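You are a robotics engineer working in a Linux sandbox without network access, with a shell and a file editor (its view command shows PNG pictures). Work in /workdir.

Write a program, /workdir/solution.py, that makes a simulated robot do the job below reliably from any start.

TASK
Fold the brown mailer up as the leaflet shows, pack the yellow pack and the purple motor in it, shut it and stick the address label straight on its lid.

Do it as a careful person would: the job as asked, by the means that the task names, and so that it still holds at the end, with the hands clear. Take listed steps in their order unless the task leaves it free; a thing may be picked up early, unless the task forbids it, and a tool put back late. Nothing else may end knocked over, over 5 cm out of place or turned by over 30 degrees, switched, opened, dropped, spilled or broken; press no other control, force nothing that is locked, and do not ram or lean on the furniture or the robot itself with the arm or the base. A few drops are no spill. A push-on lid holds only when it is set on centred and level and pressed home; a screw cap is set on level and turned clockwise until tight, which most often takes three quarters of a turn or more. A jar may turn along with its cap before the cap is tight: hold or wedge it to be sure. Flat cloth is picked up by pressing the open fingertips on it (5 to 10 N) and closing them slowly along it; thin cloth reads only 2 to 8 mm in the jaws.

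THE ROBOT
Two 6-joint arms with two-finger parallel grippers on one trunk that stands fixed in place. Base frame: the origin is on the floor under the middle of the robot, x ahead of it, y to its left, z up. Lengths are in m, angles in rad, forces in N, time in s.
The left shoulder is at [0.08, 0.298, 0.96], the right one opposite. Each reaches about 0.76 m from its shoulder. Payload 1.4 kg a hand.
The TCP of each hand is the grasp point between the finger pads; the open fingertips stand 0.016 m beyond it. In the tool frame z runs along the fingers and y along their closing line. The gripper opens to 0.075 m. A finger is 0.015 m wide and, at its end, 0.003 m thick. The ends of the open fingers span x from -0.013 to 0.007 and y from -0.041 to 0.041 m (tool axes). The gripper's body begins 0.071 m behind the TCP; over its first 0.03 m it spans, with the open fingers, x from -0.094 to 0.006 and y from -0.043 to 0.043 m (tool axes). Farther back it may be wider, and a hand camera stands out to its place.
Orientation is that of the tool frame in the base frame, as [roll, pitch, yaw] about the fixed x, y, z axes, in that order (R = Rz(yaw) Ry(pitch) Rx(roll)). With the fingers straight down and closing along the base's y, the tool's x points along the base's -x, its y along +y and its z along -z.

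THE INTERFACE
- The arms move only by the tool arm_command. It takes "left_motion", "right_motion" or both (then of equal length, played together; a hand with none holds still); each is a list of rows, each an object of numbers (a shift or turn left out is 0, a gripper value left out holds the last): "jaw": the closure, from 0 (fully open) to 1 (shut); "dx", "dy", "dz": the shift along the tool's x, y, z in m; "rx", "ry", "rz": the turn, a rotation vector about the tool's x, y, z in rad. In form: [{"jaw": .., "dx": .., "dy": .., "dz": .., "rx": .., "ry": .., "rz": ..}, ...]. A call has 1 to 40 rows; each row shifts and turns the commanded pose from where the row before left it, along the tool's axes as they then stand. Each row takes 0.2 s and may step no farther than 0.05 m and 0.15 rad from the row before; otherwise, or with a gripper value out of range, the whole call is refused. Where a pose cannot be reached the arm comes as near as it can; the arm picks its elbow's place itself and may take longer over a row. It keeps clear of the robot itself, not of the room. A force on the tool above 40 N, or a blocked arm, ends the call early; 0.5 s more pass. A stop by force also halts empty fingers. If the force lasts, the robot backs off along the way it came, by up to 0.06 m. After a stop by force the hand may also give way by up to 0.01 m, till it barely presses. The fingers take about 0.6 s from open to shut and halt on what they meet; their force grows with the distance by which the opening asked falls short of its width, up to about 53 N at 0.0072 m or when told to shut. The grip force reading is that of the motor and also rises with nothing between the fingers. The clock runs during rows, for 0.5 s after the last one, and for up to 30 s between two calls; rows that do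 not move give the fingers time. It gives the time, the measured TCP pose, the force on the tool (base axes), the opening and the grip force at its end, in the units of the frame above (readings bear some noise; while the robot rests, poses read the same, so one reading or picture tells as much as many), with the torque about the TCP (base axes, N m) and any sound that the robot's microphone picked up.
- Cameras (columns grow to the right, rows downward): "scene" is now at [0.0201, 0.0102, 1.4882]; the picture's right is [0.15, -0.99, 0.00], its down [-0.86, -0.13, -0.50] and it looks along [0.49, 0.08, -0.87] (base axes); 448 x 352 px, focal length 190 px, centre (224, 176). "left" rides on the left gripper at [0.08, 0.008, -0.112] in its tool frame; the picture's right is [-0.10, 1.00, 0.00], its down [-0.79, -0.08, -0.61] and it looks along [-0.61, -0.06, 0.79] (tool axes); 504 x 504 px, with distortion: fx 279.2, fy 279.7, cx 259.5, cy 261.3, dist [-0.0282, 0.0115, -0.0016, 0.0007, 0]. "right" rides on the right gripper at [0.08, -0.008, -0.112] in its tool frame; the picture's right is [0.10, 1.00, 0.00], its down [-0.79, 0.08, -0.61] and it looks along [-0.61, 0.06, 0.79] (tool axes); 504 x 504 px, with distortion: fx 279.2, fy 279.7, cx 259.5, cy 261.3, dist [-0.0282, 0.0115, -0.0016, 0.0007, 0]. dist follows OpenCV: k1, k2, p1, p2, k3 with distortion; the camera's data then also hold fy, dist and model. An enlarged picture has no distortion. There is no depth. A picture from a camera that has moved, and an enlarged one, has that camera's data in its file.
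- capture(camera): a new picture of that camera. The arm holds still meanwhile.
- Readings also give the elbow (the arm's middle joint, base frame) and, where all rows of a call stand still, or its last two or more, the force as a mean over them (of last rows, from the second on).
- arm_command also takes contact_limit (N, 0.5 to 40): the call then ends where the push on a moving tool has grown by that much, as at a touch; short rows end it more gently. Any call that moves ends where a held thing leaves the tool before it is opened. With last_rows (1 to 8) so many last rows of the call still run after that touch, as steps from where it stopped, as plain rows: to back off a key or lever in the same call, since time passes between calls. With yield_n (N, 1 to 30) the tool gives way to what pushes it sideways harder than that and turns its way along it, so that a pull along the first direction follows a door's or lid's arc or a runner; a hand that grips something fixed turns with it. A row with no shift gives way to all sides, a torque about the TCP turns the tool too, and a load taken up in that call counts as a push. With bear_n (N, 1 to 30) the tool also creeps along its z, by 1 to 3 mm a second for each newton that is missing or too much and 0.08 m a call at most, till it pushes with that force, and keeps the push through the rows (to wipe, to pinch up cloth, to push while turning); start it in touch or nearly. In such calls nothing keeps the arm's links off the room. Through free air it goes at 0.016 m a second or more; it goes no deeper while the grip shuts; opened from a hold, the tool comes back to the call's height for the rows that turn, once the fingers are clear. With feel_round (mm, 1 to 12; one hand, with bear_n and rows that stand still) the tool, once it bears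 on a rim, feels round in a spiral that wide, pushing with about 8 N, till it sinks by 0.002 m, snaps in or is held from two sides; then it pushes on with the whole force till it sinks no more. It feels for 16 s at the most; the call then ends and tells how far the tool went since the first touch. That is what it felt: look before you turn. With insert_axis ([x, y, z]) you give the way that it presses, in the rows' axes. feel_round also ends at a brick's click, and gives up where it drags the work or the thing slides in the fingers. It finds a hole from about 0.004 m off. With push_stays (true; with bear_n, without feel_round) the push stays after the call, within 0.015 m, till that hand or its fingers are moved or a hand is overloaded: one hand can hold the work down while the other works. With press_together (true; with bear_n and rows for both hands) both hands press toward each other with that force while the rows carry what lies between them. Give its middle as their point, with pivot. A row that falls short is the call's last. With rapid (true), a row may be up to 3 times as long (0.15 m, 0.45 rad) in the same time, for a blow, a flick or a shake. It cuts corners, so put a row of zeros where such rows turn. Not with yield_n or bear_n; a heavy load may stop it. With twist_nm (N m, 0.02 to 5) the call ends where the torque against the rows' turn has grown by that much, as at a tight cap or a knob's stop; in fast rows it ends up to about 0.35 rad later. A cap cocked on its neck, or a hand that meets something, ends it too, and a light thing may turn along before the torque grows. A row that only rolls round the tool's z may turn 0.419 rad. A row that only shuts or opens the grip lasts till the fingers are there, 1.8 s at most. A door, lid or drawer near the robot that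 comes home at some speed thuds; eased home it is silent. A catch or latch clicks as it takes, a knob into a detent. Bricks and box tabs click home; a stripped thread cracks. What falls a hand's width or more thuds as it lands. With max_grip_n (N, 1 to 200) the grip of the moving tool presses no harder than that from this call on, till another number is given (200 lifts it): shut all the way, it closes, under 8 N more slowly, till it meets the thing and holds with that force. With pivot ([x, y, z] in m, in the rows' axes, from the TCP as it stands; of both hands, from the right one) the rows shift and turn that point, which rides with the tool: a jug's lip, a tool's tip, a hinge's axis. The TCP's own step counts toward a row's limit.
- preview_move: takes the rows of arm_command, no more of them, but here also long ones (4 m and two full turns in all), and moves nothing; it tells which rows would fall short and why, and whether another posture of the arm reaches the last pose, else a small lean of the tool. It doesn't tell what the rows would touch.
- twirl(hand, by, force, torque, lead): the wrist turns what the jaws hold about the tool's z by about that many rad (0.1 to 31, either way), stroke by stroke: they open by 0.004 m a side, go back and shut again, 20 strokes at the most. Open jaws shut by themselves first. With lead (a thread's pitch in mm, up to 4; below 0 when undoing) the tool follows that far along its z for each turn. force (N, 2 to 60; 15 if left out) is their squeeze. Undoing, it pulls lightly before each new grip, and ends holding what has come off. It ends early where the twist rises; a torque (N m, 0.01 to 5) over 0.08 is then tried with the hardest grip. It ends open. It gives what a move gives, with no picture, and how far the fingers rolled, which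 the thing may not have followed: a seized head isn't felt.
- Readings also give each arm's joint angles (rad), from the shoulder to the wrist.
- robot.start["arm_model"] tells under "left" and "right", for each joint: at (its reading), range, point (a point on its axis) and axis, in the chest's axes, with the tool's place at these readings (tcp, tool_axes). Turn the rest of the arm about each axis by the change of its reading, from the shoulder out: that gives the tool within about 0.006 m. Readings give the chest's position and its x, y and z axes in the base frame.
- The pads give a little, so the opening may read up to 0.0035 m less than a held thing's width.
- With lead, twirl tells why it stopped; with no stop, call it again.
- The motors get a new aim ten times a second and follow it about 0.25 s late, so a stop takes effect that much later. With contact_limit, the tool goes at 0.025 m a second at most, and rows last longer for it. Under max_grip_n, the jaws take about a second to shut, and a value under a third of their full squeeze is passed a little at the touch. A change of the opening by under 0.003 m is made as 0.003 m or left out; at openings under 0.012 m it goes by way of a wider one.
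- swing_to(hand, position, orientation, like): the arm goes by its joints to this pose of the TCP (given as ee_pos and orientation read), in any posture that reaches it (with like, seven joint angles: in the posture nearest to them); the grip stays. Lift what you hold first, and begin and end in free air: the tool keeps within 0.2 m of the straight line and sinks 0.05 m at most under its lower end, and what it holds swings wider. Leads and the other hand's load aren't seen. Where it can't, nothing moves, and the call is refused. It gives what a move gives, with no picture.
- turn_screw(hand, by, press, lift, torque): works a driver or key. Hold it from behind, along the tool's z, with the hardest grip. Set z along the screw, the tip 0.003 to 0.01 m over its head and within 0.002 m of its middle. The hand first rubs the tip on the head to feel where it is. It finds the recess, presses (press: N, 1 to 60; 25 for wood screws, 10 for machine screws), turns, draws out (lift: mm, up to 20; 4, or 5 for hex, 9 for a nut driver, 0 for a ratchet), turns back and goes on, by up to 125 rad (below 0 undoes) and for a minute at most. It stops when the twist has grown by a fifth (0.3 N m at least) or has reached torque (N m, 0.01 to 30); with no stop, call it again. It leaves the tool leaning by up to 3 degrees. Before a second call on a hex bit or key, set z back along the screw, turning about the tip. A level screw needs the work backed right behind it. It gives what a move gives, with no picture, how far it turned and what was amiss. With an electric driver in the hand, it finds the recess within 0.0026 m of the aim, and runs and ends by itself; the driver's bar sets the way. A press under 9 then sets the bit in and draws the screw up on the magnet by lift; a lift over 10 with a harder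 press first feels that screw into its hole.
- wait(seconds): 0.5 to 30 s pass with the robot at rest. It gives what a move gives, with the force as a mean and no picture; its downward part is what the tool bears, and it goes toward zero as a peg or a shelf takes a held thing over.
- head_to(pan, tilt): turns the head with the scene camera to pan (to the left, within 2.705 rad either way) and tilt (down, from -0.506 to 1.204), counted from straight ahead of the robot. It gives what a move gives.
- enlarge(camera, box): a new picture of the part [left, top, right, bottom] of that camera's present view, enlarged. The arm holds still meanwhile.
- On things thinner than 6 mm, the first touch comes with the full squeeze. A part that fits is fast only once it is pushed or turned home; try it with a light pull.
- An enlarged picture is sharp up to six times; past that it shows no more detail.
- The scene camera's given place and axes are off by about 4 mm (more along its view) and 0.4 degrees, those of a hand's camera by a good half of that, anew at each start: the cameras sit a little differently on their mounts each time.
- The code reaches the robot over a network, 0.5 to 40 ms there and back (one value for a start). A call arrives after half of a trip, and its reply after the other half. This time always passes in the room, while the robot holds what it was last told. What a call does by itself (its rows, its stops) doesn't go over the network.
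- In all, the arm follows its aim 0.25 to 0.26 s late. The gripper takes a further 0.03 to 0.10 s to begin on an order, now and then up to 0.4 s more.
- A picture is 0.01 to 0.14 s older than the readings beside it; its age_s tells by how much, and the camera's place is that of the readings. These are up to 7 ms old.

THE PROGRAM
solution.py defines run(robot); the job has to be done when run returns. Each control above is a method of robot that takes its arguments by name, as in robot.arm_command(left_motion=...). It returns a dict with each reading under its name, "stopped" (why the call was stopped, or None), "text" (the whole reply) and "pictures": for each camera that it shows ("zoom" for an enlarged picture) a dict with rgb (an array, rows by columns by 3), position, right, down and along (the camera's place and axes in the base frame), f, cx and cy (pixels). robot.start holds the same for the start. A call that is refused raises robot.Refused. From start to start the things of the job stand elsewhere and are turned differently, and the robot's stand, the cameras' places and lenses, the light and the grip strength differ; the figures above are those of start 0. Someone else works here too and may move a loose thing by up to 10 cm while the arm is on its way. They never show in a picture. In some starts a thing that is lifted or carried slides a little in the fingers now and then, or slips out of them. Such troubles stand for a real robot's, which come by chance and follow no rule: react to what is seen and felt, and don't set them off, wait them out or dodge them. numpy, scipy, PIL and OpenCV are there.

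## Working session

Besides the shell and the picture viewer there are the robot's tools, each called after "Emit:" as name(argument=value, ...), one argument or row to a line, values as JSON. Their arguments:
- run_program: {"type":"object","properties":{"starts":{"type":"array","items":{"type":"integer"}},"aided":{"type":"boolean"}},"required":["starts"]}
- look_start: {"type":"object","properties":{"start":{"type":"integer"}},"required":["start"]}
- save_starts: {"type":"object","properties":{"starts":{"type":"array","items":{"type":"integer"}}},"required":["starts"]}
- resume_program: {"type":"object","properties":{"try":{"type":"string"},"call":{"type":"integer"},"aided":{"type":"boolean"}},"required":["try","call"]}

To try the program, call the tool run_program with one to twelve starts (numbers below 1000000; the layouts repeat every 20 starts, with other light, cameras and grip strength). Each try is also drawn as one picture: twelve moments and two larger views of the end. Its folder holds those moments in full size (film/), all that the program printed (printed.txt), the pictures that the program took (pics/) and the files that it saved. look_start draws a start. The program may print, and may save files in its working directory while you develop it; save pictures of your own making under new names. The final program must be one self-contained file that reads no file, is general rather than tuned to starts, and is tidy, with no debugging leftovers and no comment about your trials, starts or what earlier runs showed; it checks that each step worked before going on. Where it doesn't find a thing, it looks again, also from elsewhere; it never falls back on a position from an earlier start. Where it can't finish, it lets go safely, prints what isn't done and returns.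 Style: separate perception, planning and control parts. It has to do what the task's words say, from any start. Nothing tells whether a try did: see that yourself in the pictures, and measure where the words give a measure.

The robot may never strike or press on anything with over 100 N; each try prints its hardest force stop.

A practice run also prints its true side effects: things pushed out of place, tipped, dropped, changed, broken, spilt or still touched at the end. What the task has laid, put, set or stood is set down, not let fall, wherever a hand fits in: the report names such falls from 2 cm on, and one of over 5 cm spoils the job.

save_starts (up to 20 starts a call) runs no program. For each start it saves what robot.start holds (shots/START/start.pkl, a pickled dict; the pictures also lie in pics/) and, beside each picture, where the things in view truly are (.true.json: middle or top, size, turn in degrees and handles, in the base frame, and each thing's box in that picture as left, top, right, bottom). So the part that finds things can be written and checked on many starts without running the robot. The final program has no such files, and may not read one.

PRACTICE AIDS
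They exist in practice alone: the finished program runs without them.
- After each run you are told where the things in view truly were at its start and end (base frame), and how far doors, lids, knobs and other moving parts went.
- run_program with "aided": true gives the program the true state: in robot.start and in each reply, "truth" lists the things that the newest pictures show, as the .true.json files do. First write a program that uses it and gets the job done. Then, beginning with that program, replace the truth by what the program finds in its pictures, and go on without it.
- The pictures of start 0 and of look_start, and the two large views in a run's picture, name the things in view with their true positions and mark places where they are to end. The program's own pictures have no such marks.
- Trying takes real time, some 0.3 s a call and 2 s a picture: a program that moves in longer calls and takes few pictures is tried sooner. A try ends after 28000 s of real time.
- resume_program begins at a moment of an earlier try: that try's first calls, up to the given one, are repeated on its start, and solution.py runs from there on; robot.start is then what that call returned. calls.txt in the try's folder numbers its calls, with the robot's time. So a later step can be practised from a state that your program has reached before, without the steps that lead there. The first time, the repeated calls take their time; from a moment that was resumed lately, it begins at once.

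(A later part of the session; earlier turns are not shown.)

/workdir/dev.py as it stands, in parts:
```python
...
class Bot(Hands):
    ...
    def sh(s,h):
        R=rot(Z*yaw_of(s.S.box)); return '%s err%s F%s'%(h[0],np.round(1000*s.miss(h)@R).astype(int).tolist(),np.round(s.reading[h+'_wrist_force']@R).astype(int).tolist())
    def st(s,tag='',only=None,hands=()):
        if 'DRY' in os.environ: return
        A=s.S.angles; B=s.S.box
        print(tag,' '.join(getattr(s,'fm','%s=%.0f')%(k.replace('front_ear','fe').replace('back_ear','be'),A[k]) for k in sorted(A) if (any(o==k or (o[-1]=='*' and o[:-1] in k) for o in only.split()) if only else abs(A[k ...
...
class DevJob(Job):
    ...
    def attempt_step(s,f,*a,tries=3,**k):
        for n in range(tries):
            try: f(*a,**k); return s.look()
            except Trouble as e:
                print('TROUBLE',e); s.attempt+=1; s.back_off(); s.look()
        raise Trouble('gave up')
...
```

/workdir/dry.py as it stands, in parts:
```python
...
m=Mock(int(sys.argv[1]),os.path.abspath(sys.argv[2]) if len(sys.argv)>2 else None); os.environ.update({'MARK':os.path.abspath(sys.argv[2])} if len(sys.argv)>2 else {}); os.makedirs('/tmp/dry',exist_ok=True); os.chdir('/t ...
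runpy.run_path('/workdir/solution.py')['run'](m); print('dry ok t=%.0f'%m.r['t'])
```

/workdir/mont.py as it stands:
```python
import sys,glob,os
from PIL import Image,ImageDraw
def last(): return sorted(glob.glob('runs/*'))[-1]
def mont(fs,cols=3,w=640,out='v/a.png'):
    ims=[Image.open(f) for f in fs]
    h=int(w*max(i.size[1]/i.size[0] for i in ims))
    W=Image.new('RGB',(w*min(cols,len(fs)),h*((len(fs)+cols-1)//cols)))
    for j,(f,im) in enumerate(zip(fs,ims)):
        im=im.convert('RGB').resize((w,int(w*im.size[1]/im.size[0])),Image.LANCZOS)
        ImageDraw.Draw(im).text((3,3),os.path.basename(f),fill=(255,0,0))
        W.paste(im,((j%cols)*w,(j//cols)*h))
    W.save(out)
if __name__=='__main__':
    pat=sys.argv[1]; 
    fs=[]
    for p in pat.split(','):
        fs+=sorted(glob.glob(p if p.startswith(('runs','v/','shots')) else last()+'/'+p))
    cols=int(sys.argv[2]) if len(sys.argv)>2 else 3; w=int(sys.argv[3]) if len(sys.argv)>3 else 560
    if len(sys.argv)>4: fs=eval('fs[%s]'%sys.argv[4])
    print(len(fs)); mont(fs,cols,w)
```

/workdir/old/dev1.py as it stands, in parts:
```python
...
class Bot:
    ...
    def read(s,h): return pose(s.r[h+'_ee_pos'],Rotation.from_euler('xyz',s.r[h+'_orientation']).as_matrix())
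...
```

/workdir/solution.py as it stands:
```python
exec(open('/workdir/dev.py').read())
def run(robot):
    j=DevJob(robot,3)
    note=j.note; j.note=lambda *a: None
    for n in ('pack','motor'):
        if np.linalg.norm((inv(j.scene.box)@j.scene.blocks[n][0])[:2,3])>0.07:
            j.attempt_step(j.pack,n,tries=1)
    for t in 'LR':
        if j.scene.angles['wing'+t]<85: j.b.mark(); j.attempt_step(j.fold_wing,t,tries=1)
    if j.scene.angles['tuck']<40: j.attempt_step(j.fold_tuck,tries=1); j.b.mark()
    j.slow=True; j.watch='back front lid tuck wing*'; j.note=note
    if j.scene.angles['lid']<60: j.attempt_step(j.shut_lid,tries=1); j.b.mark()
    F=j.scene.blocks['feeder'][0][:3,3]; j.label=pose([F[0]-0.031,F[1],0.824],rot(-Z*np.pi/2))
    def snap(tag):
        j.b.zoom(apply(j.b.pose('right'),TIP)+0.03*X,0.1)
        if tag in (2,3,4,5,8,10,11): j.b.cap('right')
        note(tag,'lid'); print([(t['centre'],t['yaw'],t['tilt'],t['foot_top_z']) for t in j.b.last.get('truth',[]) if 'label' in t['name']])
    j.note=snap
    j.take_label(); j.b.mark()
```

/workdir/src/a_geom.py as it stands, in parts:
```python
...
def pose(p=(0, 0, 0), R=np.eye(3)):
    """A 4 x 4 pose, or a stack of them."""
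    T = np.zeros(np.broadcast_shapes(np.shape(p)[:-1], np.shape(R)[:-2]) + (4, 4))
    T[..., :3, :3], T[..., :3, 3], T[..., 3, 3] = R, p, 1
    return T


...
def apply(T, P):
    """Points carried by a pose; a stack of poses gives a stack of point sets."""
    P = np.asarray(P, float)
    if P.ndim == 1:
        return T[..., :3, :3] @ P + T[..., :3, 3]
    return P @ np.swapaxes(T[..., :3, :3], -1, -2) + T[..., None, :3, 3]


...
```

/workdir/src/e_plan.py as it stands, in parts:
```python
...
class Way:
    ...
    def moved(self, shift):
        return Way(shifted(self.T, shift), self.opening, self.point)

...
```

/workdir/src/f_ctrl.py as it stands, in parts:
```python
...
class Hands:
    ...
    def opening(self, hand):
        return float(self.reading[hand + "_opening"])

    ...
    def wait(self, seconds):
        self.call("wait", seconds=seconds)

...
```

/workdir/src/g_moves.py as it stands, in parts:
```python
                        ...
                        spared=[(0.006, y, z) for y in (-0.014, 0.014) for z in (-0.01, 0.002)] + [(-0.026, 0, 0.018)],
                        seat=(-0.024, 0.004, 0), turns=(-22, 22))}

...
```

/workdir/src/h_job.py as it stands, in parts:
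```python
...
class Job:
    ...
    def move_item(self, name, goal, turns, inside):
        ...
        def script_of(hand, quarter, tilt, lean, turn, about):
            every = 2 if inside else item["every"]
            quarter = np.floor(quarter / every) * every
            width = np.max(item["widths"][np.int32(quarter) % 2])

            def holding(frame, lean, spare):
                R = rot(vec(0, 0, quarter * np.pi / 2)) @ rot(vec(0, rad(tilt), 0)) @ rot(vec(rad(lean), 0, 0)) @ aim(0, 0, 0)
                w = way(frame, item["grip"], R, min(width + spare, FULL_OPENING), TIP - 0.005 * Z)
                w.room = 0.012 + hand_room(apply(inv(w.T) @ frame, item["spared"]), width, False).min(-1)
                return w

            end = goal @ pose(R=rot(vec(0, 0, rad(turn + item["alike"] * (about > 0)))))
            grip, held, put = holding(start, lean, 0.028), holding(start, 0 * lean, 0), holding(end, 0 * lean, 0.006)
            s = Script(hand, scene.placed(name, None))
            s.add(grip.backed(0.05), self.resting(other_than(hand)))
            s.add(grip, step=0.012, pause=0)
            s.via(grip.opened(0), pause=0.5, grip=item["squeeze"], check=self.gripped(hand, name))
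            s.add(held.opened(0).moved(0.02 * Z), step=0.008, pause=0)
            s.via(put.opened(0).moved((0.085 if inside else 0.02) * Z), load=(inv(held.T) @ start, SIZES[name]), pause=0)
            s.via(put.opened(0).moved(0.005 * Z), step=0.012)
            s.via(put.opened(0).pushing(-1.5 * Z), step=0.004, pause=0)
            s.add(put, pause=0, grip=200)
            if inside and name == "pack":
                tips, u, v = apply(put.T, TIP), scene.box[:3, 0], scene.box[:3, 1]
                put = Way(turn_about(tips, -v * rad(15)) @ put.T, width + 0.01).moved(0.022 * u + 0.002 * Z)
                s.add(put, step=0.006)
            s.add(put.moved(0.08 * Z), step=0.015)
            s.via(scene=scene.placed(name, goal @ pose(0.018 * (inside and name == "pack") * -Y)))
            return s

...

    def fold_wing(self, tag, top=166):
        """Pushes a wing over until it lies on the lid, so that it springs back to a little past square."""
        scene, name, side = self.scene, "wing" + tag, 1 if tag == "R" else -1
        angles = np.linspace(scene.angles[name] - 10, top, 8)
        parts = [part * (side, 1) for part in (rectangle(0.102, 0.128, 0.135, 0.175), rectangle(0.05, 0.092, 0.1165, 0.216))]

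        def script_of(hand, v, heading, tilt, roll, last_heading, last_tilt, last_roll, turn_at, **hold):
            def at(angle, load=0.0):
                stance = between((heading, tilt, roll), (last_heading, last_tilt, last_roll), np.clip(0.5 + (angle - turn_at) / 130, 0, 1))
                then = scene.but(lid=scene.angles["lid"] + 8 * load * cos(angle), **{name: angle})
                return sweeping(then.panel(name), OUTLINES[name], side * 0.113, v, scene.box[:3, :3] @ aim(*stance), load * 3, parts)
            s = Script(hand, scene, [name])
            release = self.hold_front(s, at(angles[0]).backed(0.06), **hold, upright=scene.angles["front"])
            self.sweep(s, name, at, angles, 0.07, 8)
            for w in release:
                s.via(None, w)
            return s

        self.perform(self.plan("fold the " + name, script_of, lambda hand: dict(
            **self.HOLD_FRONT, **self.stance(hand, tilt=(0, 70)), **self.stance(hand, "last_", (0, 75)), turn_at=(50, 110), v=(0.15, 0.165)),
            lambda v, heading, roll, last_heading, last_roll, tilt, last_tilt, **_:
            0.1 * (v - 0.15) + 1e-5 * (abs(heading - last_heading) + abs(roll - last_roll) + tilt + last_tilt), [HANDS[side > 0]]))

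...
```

```bash
cd /workdir; cat runs/069_start3/printed.txt | cut -c1-200 | head -48;  python3 mont.py 'runs/069_start3/pics/*.png' 5 400 -19:
```

```text
/workdir/runs/068_start3/mark_3_516.60.pkl 516.5
plan move the pack left quarter=3.52 tilt=33.8 lean=2.52e-05 turn=0 about=-0.72 room 3 cost 16 5.4s
TEXT arm_command ['heard: crack']
look t=546 back=89 beL=89 beR=89 front=90 feL=89 feR=90 innerL=89 innerR=89 outerL=90 outerR=90 topL=90 topR=90 | 417 2 -88.0 t0
plan move the motor left quarter=3.64 tilt=-0.972 lean=2.73 turn=-14.4 about=-0.0557 room 2 cost 32 4.7s
route left 5 1.9s
look t=581 back=89 beL=89 beR=89 front=89 feL=89 feR=89 innerL=89 innerR=89 lid=-2 outerL=90 outerR=90 topL=90 topR=90 | 418 2 -87.0 t0
MARK  233 t=581
plan fold the wingL left hold_u=0.0484 hold_skew=14.9 hold_flip=-0.816 heading=17.1 tilt=49.2 roll=-130 last_heading=36.1 last_tilt=75 last_roll=-130 turn_at=90.7 v=0.15 room 18 cost 1 7.3s
look t=615 back=89 beL=89 beR=89 front=90 feL=89 feR=89 innerL=89 innerR=89 lid=-2 outerL=90 outerR=90 topL=90 topR=90 wingL=101 | 417 1 -87.0 t0
MARK  243 t=615
plan fold the wingR right hold_u=0.0461 hold_skew=-37.6 hold_flip=1 heading=148 tilt=44.7 roll=-151 last_heading=135 last_tilt=68.3 last_roll=-140 turn_at=73.3 v=0.153 room 8 cost 48 11.0s
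look t=653 back=89 beL=89 beR=89 front=91 feL=89 feR=90 innerL=88 innerR=89 outerL=90 outerR=90 topL=91 topR=90 wingL=101 wingR=100 | 416 3 -87.0 t0
plan fold the tuck flap right u=0.04 slant=60 flip=-0.445 reach=0.025 room 3 cost 13 14.1s
look t=693 back=90 beL=89 beR=89 front=91 feL=90 feR=90 innerL=88 innerR=89 outerL=90 outerR=90 topL=91 topR=90 tuck=50 wingL=101 wingR=100 | 415 1 -86.0 t0
MARK  262 t=693
plan shut the lid left u=-0.000223 across=25.7 flip=1 first_lean=5 room 17 cost 7 12.2s
1 o55/20 back=90 front=91 lid=2 tuck=53 wingL=101 wingR=100 | 415 1 -86.0 t0 l err[-1, 2, -6] F[3, 3, 2] r err[-2, 3, -1] F[0, 0, 0]
2 o55/20 back=90 front=90 lid=11 tuck=95 wingL=101 wingR=100 | 415 1 -86.0 t0 l err[-2, 0, -5] F[2, 2, 6] r err[-2, 3, -1] F[-1, 0, 0]
3 o39/20 back=91 front=90 lid=18 tuck=115 wingL=101 wingR=100 | 415 1 -86.0 t0 l err[-3, 1, 2] F[1, -1, 9] r err[-2, 3, -1] F[0, 0, -1]
4 o39/20 back=90 front=90 lid=30 tuck=115 wingL=101 wingR=100 | 415 1 -86.0 t0 l err[-4, 1, 3] F[0, -2, 6] r err[-2, 3, -1] F[-1, 0, 0]
5 o39/20 back=90 front=90 lid=46 tuck=115 wingL=101 wingR=100 | 416 1 -86.0 t1 l err[-3, 1, 0] F[0, -3, 5] r err[-2, 3, -1] F[0, 0, 0]
6 o38/20 back=90 front=90 lid=60 tuck=115 wingL=101 wingR=100 | 416 1 -86.0 t0 l err[-3, -1, -4] F[0, -2, 4] r err[-2, 3, -1] F[0, 0, -2]
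7 o42/20 back=90 front=90 lid=67 tuck=115 wingL=101 wingR=100 | 417 1 -86.0 t0 l err[-2, 0, -1] F[0, -3, 7] r err[-2, 3, -1] F[-1, 0, -1]
8 o43/20 back=90 front=90 lid=67 tuck=111 wingL=101 wingR=100 | 417 1 -86.0 t0 l err[-1, 5, 5] F[-2, -2, 8] r err[-2, 3, -1] F[0, -1, -1]
9 o49/20 back=91 front=90 lid=67 tuck=108 wingL=101 wingR=100 | 417 1 -86.0 t0 l err[2, 11, 11] F[-2, -1, 8] r err[-2, 3, -1] F[-1, 0, 1]
10 o55/20 back=91 front=90 lid=67 tuck=108 wingL=102 wingR=100 | 417 1 -86.0 t0 l err[6, 17, 17] F[-2, -1, 10] r err[-2, 3, -1] F[-1, -1, -1]
11 o55/20 back=91 front=90 lid=68 tuck=107 wingL=103 wingR=100 | 417 1 -86.0 t0 l err[6, 16, 16] F[0, -1, 16] r err[-2, 3, -1] F[-1, 0, 0]
12 o54/20 back=91 front=90 lid=68 tuck=107 wingL=104 wingR=100 | 417 1 -86.0 t0 l err[4, 17, 15] F[-2, -3, 5] r err[-2, 3, -1] F[-1, 0, 0]
13 o75/20 back=91 front=90 lid=67 tuck=105 wingL=101 wingR=100 | 415 1 -86.0 t0 l err[-1, -1, -9] F[-1, 0, -1] r err[-2, 3, -1] F[0, 0, 0]
look t=734 back=91 beL=90 beR=89 front=89 feL=90 feR=90 innerL=88 innerR=89 lid=67 outerL=90 outerR=90 topL=91 topR=90 tuck=105 wingL=101 wingR=100 | 415 1 -86.0 t0
MARK  279 t=734
NO PLAN take the label right u=-0.00305 slant=55 skew=-20.5 flip=-1 last_slant=47.8 -0.005
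Traceback (most recent call last):
  File "solution.py", line 19, in run
    j.take_label(); j.b.mark()
    ~~~~~~~~~~~~^^
  File "/workdir/src/h_job.py", line 579, in take_label
    self.perform(self.plan("take the label", script_of, lambda hand: dict(
                 ~~~~~~~~~^^^^^^^^^^^^^^^^^^^^^^^^^^^^^^^^^^^^^^^^^^^^^^^^
7
```

View /workdir/v/a.png

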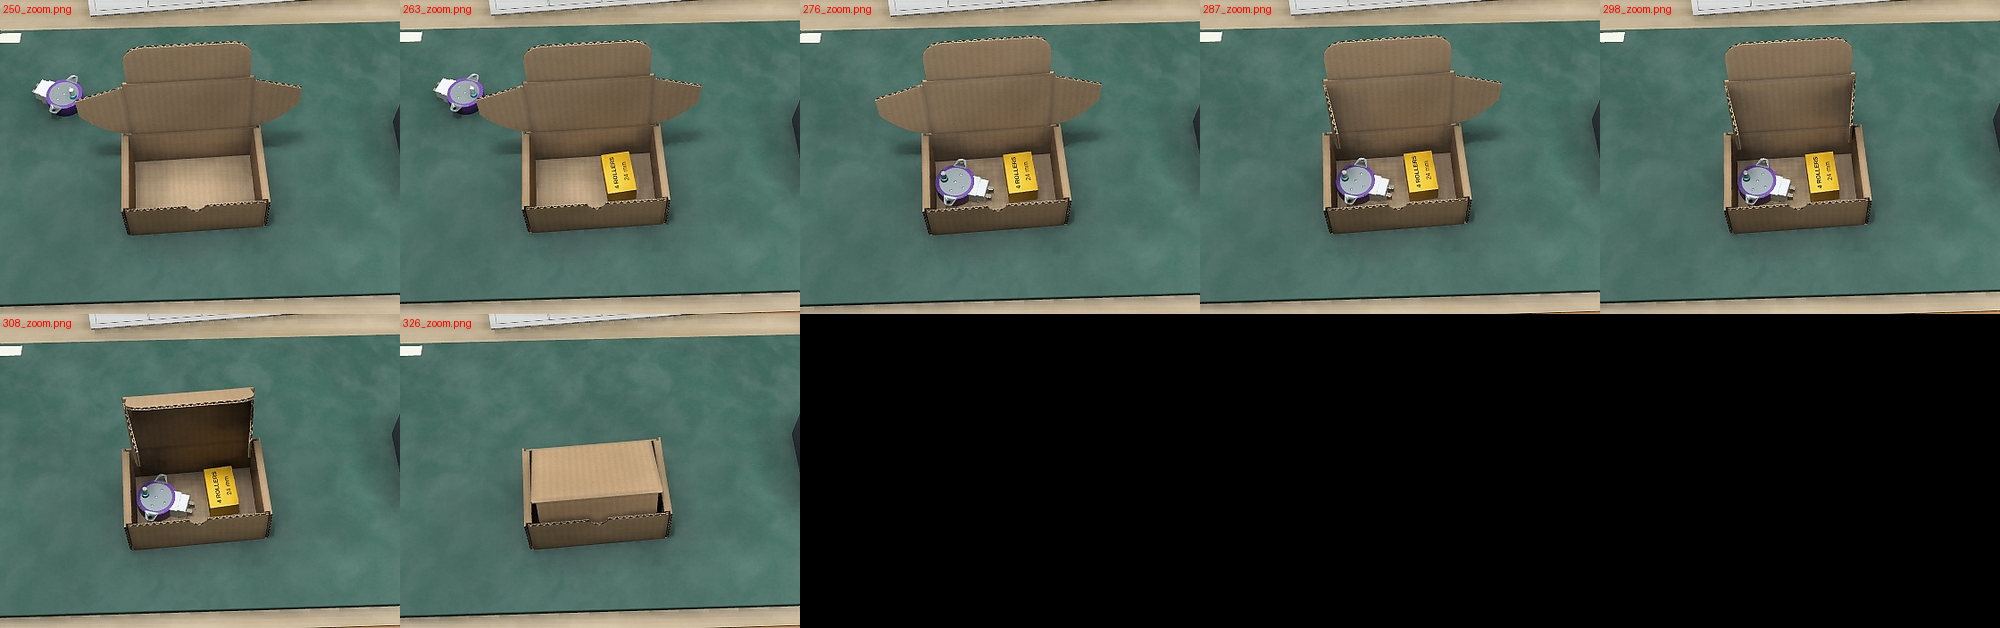

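```bash
cd /workdir
python3 - <<'E'
p='src/h_job.py'; s=open(p).read()
s=s.replace("s.add(put, pause=0, grip=200)","s.add(put, pause=0)").replace("s.add(put.moved(0.08 * Z), step=0.015)","s.add(put.moved(0.08 * Z), step=0.015, pause=0, grip=200)")
s=s.replace("def fold_wing(self, tag, top=166)","def fold_wing(self, tag, top=160)")
open(p,'w').write(s)
p='src/g_moves.py'; s=open(p).read()
s=s.replace("seat=(-0.024, 0.004, 0)","seat=(-0.021, 0.004, 0)")
open(p,'w').write(s)
E
python3 - <<'E'
p='/workdir/solution.py'; s=open(p).read()
s=s.replace('''            j.attempt_step(j.pack,n,tries=1)
''','''            def inhand(tag):
                t=[t for t in j.b.last.get('truth',[]) if t['name'].endswith(n)]
                if t: t=t[0]; T=j.b.pose('left'); print(tag,'o%.1f g%.0f'%(1e3*j.b.opening('left'),j.b.reading['left_grip_force']),'inhand',(1e3*apply(inv(T),np.array(t['centre']))).round().tolist(),'inbox',(1e3*apply(inv(j.b.S.box),np.array(t['centre']))).round().tolist(),t['yaw'],t['tilt'],j.b.sh('left'))
            j.note=inhand
            j.attempt_step(j.pack,n,tries=1)
    j.note=lambda *a: None
''')
s=s.replace("    F=j.scene","    j.b.wait(10); j.b.st('after 10 s'); j.scene=j.scene.but(lid=90,tuck=90)\n    F=j.scene")
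open(p,'w').write(s)
E
```

```text
(no output)
```

Emit:
resume_program(
  try="068_start3",
  call=209,
  aided=true,
)

```text
start 3: the program ran to its end; ended at 778 s after 104 calls; force stops 0; side effects: post label is still touched; picture: runs/070_start3/film.png
truly, at the start (base frame, m): brown mailer middle [0.415, -0.01, 0.75], turned -90.0 degrees; yellow pack middle [0.58, 0.354, 0.762], turned -41.0 degrees; brown mailer inside top [0.419, -0.01, 0.752], turned -90.0 degrees; purple motor middle [0.569, 0.187, 0.767], turned 68.0 degrees; address label middle [0.418, -0.325, 0.824], turned -90.0 degrees; brown mailer left inner wall middle [0.415, 0.177, 0.75], turned to -0.0 degrees (shut 90.0, open 0.0); brown mailer left wall top middle [0.415, 0.142, 0.75], turned to -0.0 degrees (shut 90.0, open 0.0); brown mailer right front ear middle [0.332, -0.113, 0.75], turned to -0.0 degrees (shut 90.0, open 0.0); brown mailer left front ear middle [0.332, 0.093, 0.75], turned to -0.0 degrees (shut 90.0, open 0.0); brown mailer left outer wall middle [0.415, 0.106, 0.75], turned to -0.0 degrees (shut 90.0, open 0.0); brown mailer right wall top middle [0.415, -0.162, 0.75], turned to -0.0 degrees (shut 90.0, open 0.0); brown mailer right outer wall middle [0.415, -0.126, 0.75], turned to 0.0 degrees (shut 90.0, open 0.0); brown mailer right inner wall middle [0.415, -0.197, 0.75], turned to -0.0 degrees (shut 90.0, open 0.0); brown mailer front wall middle [0.331, -0.01, 0.75], turned to 0.0 degrees (shut 90.0, open 0.0); brown mailer left back ear middle [0.498, 0.093, 0.75], turned to 0.0 degrees (shut 90.0, open 0.0); brown mailer right back ear middle [0.498, -0.113, 0.75], turned to 0.0 degrees (shut 90.0, open 0.0)
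truly, at the end (base frame, m): brown mailer middle [0.415, 0.003, 0.75], turned -85.0 degrees; yellow pack middle [0.429, -0.03, 0.765], turned 8.0 degrees; brown mailer inside top [0.419, 0.003, 0.752], turned -85.0 degrees; address label middle [0.416, -0.005, 0.826], turned -85.0 degrees; brown mailer tuck flap middle [0.366, -0.001, 0.79], turned to 92.0 degrees (shut 90.0, open 0.0); brown mailer lid middle [0.416, 0.003, 0.817], turned to 87.5 degrees (shut 90.0, open 0.0); brown mailer front wall middle [0.363, -0.002, 0.783], turned to 89.3 degrees (shut 90.0, open 0.0); brown mailer right wall top middle [0.422, -0.077, 0.815], turned to 90.3 degrees (shut 90.0, open 0.0); brown mailer right lid wing middle [0.421, -0.067, 0.793], turned to 94.3 degrees (shut 90.0, open 0.0); brown mailer left wall top middle [0.409, 0.083, 0.815], turned to 95.0 degrees (shut 90.0, open 0.0); brown mailer right inner wall middle [0.421, -0.074, 0.784], turned to 89.0 degrees (shut 90.0, open 0.0); brown mailer left lid wing middle [0.409, 0.096, 0.827], turned to -24.3 degrees (shut 90.0, open 0.0); brown mailer right outer wall middle [0.422, -0.081, 0.783], turned to 89.6 degrees (shut 90.0, open 0.0); brown mailer back wall middle [0.466, 0.007, 0.783], turned to 90.7 degrees (shut 90.0, open 0.0); brown mailer left outer wall middle [0.408, 0.086, 0.783], turned to 89.5 degrees (shut 90.0, open 0.0); parcel board middle [0.49, -0.01, 0.744], turned -90.0 degrees
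truly, parts that move: brown mailer left inner wall turns from 90 (shut) to 0 (open) degrees: -0 at the start, -0 to 89.3 on the way, 84.3 at the end; brown mailer left wall top turns from 90 (shut) to 0 (open) degrees: -0 at the start, -0 to 95.1 on the way, 95 at the end; brown mailer right front ear turns from 90 (shut) to 0 (open) degrees: -0 at the start, -0 to 89.4 on the way, 89.4 at the end; brown mailer left front ear turns from 90 (shut) to 0 (open) degrees: -0 at the start, -0 to -0 on the way, -0 at the end; brown mailer left outer wall turns from 90 (shut) to 0 (open) degrees: -0 at the start, -0 to 89.6 on the way, 89.5 at the end; brown mailer right wall top turns from 90 (shut) to 0 (open) degrees: -0 at the start, -0 to 90.4 on the way, 90.3 at the end; brown mailer right outer wall turns from 90 (shut) to 0 (open) degrees: 0 at the start, 0 to 89.6 on the way, 89.6 at the end; brown mailer right inner wall turns from 90 (shut) to 0 (open) degrees: -0 at the start, -0 to 89 on the way, 89 at the end
 wingL=-25 wingR=94 | 414 3 -86.0 t0 l err[-6, 3, -1] F[1, 0, 1] r err[0, 3, 0] F[0, 0, 0]
13 o75/20 back=91 front=89 lid=77 tuck=100 wingL=-18 wingR=94 | 414 3 -86.0 t0 l err[0, -3, -10] F[0, 0, -2] r err[0, 3, 0] F[0, 0, -1]
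look t=729 back=91 beL=89 beR=89 front=89 feL=89 feR=89 innerL=84 innerR=89 lid=77 outerL=90 outerR=90 topL=95 topR=90 tuck=100 wingL=-18 wingR=94 | 414 3 -86.0 t0
MARK  281 t=729
after 10 s back=91 beL=89 beR=89 front=89 feL=89 feR=89 innerL=84 innerR=89 lid=77 outerL=90 outerR=90 topL=95 topR=90 tuck=100 wingL=-18 wingR=94 | 414 3 -86.0 t0
plan take the label right u=-0.000469 slant=55 skew=-21.2 flip=-0.952 last_slant=33.2 room 14 cost 21 17.2s
1 o20/30 lid=77 | 414 3 -86.0 t0 l err[0, 0, 0] F[0, 0, 0] r err[1, 0, 3] F[0, -1, 1]
[([0.418, -0.325, 0.824], -90.0, 0, [0.823, 0.825]), ([0.461, -0.325, 0.786], -90.0, 0, [0.749, 0.824])]
2 o20/0 lid=77 | 414 3 -86.0 t0 l err[0, 0, 0] F[0, 1, 0] r err[-1, 10, 13] F[-1, -1, 4]
[([0.428, -0.322, 0.835], -89.0, 0, [0.824, 0.846]), ([0.461, -0.325, 0.786], -90.0, 0, [0.749, 0.824])]
3 o20/0 lid=77 | 414 3 -86.0 t0 l err[0, 0, 0] F[0, 0, 0] r err[0, 2, 2] F[0, 1, 0]
[([0.423, -0.324, 0.837], -89.0, 7, [0.824, 0.849]), ([0.461, -0.325, 0.786], -90.0, 0, [0.749, 0.824])]
4 o20/0 lid=77 | 414 3 -86.0 t0 l err[0, 0, 0] F[0, 0, 0] r err[0, 0, 0] F[0, 0, -2]
[([0.426, -0.323, 0.848], -89.0, 35, [0.824, 0.872]), ([0.461, -0.325, 0.786], -90.0, 0, [0.749, 0.824])]
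5 o20/0 lid=77 | 414 3 -86.0 t0 l err[0, 0, 0] F[1, 0, 0] r err[-1, 1, -1] F[-1, 1, -2]
[([0.436, -0.322, 0.892], -89.0, 59, [0.858, 0.926]), ([0.461, -0.325, 0.786], -90.0, 0, [0.749, 0.824])]
6 o20/0 lid=77 | 414 3 -86.0 t0 l err[0, 0, 0] F[0, 0, 0] r err[-1, -3, -1] F[3, -1, 0]
[([0.411, -0.007, 0.885], -85.0, 39, [0.86, 0.909])]
7 o20/0 lid=77 | 414 3 -86.0 t0 l err[0, 0, 0] F[0, 0, -1] r err[0, -1, 1] F[-2, 0, 1]
[([0.411, -0.007, 0.847], -85.0, 39, [0.822, 0.871])]
8 o20/0 lid=77 | 414 3 -86.0 t0 l err[0, 0, 0] F[1, 1, -1] r err[-1, -2, 1] F[0, 0, 1]
[([0.415, -0.006, 0.838], -85.0, 26, [0.82, 0.856])]
9 o20/0 lid=78 | 414 2 -85.0 t0 l err[0, 0, 0] F[-1, 1, 0] r err[-1, -1, 5] F[1, 0, 2]
[([0.416, -0.006, 0.832], -85.0, 12, [0.819, 0.845])]
10 o20/0 lid=84 | 415 3 -85.0 t0 l err[0, 0, 0] F[0, 0, -1] r err[-1, -2, 7] F[0, -2, 3]
[([0.416, -0.006, 0.828], -85.0, 6, [0.818, 0.838])]
11 o20/0 lid=88 | 415 3 -85.0 t0 l err[0, 0, 0] F[1, 1, 1] r err[-1, -1, 9] F[1, -2, 4]
[([0.416, -0.005, 0.826], -85.0, 2, [0.817, 0.834])]
MARK  313 t=778
```

```bash
cd /workdir; cat runs/070_start3/printed.txt | cut -c1-170 | head -58;  python3 mont.py 'runs/070_start3/pics/*.png' 5 400 -19:
```

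```text
/workdir/runs/068_start3/mark_3_516.60.pkl 516.5
plan move the pack left quarter=3.52 tilt=33.8 lean=2.52e-05 turn=0 about=-0.72 room 3 cost 16 5.8s
1 o67.9 g0 inhand [-4.0, -1.0, 16.0] inbox [-345.0, 175.0, 12.0] -41.0 0 l err[-5, -4, -2] F[1, -1, 1]
2 o39.0 g12 inhand [-4.0, 0.0, 15.0] inbox [-346.0, 176.0, 12.0] -41.0 0 l err[-5, -3, -3] F[0, 1, 0]
3 o39.0 g12 inhand [-3.0, -0.0, 16.0] inbox [-345.0, 173.0, 26.0] -41.0 1 l err[-4, -6, -8] F[0, 2, -1]
4 o39.0 g12 inhand [-5.0, 0.0, 15.0] inbox [20.0, 9.0, 99.0] 2.0 1 l err[-2, -2, -4] F[-1, 0, 0]
6 o39.0 g12 inhand [-4.0, 0.0, 14.0] inbox [18.0, 6.0, 15.0] 2.0 1 l err[-4, -4, -4] F[-1, -2, 4]
7 o46.0 g0 inhand [-4.0, 2.0, 13.0] inbox [18.0, 7.0, 15.0] 2.0 0 l err[-2, -2, -5] F[-1, 0, 0]
9 o49.1 g0 inhand [35.0, 24.0, 75.0] inbox [31.0, 10.0, 15.0] 7.0 0 l err[-4, -1, -9] F[-1, 0, -1]
10 o49.1 g0 inhand [35.0, 24.0, 75.0] inbox [31.0, 10.0, 15.0] 7.0 0 l err[-4, -1, -9] F[0, -1, 0]
look t=547 back=89 beL=89 beR=89 front=90 feL=89 feR=89 innerL=89 innerR=89 outerL=90 outerR=90 topL=90 topR=90 | 417 2 -88.0 t0
plan move the motor left quarter=2.97 tilt=-0.866 lean=2.72 turn=-11.7 about=0.376 room 4 cost 29 4.7s
1 o54.2 g0 inhand [23.0, -4.0, 1.0] inbox [-180.0, 158.0, 17.0] 68.0 0 l err[-5, -2, -3] F[-1, -7, 0]
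2 o23.0 g27 inhand [26.0, 4.0, -1.0] inbox [-180.0, 151.0, 18.0] 67.0 1 l err[-5, -1, -4] F[0, -2, -1]
3 o23.0 g28 inhand [25.0, 10.0, 2.0] inbox [-182.0, 145.0, 32.0] 67.0 2 l err[-4, -2, -7] F[0, -4, 0]
route left 5 1.7s
4 o23.0 g27 inhand [27.0, 1.0, -1.0] inbox [-29.0, 6.0, 102.0] -102.0 1 l err[-1, -1, -8] F[-1, -1, -1]
6 o23.0 g27 inhand [27.0, 1.0, -3.0] inbox [-31.0, 5.0, 36.0] -101.0 1 l err[-2, -1, 9] F[-2, -2, 6]
7 o32.0 g0 inhand [27.0, 2.0, 14.0] inbox [-32.0, 6.0, 20.0] -101.0 0 l err[-3, -1, 10] F[-2, -2, 4]
8 o32.0 g0 inhand [25.0, 4.0, 75.0] inbox [-32.0, 6.0, 20.0] -101.0 0 l err[-3, -2, -10] F[-1, 0, 0]
9 o32.0 g0 inhand [25.0, 4.0, 75.0] inbox [-32.0, 6.0, 20.0] -101.0 0 l err[-4, -2, -9] F[0, 0, 0]
look t=582 back=89 beL=89 beR=89 front=90 feL=89 feR=89 innerL=89 innerR=89 outerL=90 outerR=90 topL=90 topR=90 | 418 2 -87.0 t0
MARK  235 t=582
plan fold the wingL left hold_u=0.055 hold_skew=13.9 hold_flip=-0.293 heading=28.4 tilt=45.7 roll=-37.9 last_heading=43.6 last_tilt=58.9 last_roll=-42.2 turn_at=78.3 v=0.
look t=616 back=89 beL=89 beR=89 front=90 feL=89 feR=89 innerL=89 innerR=89 outerL=90 outerR=90 topL=90 topR=90 wingL=2 | 417 2 -87.0 t0
MARK  245 t=616
plan fold the wingR right hold_u=0.0545 hold_skew=-18.9 hold_flip=0.916 heading=145 tilt=40.7 roll=-153 last_heading=134 last_tilt=48.4 last_roll=-153 turn_at=68.3 v=0.15
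look t=650 back=89 beL=89 beR=89 front=90 feL=89 feR=89 innerL=89 innerR=89 lid=-2 outerL=90 outerR=90 topL=90 topR=90 wingL=2 wingR=97 | 416 3 -87.0 t0
plan fold the tuck flap right u=0.04 slant=60 flip=-0.352 reach=0.025 room 4 cost 11 12.7s
look t=688 back=89 beL=89 beR=89 front=90 feL=89 feR=89 innerL=89 innerR=89 outerL=90 outerR=90 topL=90 topR=90 tuck=51 wingL=2 wingR=97 | 413 2 -86.0 t0
MARK  264 t=688
plan shut the lid left u=-9.14e-06 across=25.5 flip=0.41 first_lean=4.86 room 17 cost 7 11.7s
1 o55/20 back=90 front=90 lid=1 tuck=53 wingL=2 wingR=97 | 413 2 -86.0 t0 l err[-1, 1, -6] F[2, 1, 1] r err[0, 3, 0] F[0, 0, 0]
2 o55/20 back=90 front=90 lid=11 tuck=95 wingL=2 wingR=97 | 413 2 -86.0 t0 l err[0, -1, -5] F[-2, -3, 3] r err[0, 3, 0] F[-1, 0, -1]
3 o38/20 back=91 front=90 lid=10 tuck=134 wingL=2 wingR=94 | 413 2 -86.0 t0 l err[-2, 11, -6] F[2, 0, 3] r err[0, 3, 0] F[-1, 1, -1]
4 o38/20 back=91 front=90 lid=16 tuck=137 wingL=2 wingR=94 | 413 2 -86.0 t0 l err[-1, 17, -2] F[1, 2, 3] r err[0, 3, 0] F[-1, 0, -1]
5 o38/20 back=91 front=90 lid=26 tuck=137 wingL=2 wingR=94 | 413 3 -86.0 t0 l err[0, 17, 4] F[1, 1, 3] r err[0, 3, 0] F[0, -1, -1]
6 o39/20 back=91 front=90 lid=40 tuck=136 wingL=2 wingR=94 | 414 3 -86.0 t0 l err[-1, 15, 3] F[1, 1, 3] r err[0, 3, 0] F[-1, 0, -1]
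7 o42/20 back=91 front=90 lid=45 tuck=136 wingL=2 wingR=94 | 414 3 -86.0 t0 l err[0, 15, 9] F[1, 0, 4] r err[0, 3, 0] F[0, 0, -1]
8 o42/20 back=91 front=90 lid=67 tuck=123 wingL=-10 wingR=94 | 414 3 -86.0 t0 l err[-1, 9, 2] F[0, 0, 4] r err[0, 3, 0] F[0, -1, 0]
9 o48/20 back=91 front=90 lid=76 tuck=107 wingL=-16 wingR=94 | 414 3 -86.0 t0 l err[0, 9, 3] F[0, 1, 3] r err[0, 3, 0] F[0, 0, -1]
10 o57/20 back=91 front=89 lid=87 tuck=92 wingL=-24 wingR=94 | 414 3 -86.0 t0 l err[0, 8, 1] F[0, 1, 6] r err[0, 3, 0] F[-1, 0, -1]
11 o57/20 back=91 front=89 lid=89 tuck=91 wingL=-25 wingR=94 | 413 3 -86.0 t0 l err[-3, 1, -1] F[-1, -1, 16] r err[0, 3, 0] F[0, 0, -1]
12 o57/20 back=91 front=89 lid=89 tuck=91 wingL=-25 wingR=94 | 414 3 -86.0 t0 l err[-6, 3, -1] F[1, 0, 1] r err[0, 3, 0] F[0, 0, 0]
13 o75/20 back=91 front=89 lid=77 tuck=100 wingL=-18 wingR=94 | 414 3 -86.0 t0 l err[0, -3, -10] F[0, 0, -2] r err[0, 3, 0] F[0, 0, -1]
look t=729 back=91 beL=89 beR=89 front=89 feL=89 feR=89 innerL=84 innerR=89 lid=77 outerL=90 outerR=90 topL=95 topR=90 tuck=100 wingL=-18 wingR=94 | 414 3 -86.0 t0
MARK  281 t=729
after 10 s back=91 beL=89 beR=89 front=89 feL=89 feR=89 innerL=84 innerR=89 lid=77 outerL=90 outerR=90 topL=95 topR=90 tuck=100 wingL=-18 wingR=94 | 414 3 -86.0 t0
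plan take the label right u=-0.000469 slant=55 skew=-21.2 flip=-0.952 last_slant=33.2 room 14 cost 21 17.2s
1 o20/30 lid=77 | 414 3 -86.0 t0 l err[0, 0, 0] F[0, 0, 0] r err[1, 0, 3] F[0, -1, 1]
[([0.418, -0.325, 0.824], -90.0, 0, [0.823, 0.825]), ([0.461, -0.325, 0.786], -90.0, 0, [0.749, 0.824])]
2 o20/0 lid=77 | 414 3 -86.0 t0 l err[0, 0, 0] F[0, 1, 0] r err[-1, 10, 13] F[-1, -1, 4]
[([0.428, -0.322, 0.835], -89.0, 0, [0.824, 0.846]), ([0.461, -0.325, 0.786], -90.0, 0, [0.749, 0.824])]
3 o20/0 lid=77 | 414 3 -86.0 t0 l err[0, 0, 0] F[0, 0, 0] r err[0, 2, 2] F[0, 1, 0]
[([0.423, -0.324, 0.837], -89.0, 7, [0.824, 0.849]), ([0.461, -0.325, 0.786], -90.0, 0, [0.749, 0.824])]
4 o20/0 lid=77 | 414 3 -86.0 t0 l err[0, 0, 0] F[0, 0, 0] r err[0, 0, 0] F[0, 0, -2]
[([0.426, -0.323, 0.848], -89.0, 35, [0.824, 0.872]), ([0.461, -0.325, 0.786], -90.0, 0, [0.749, 0.824])]
5 o20/0 lid=77 | 414 3 -86.0 t0 l err[0, 0, 0] F[1, 0, 0] r err[-1, 1, -1] F[-1, 1, -2]
19
```

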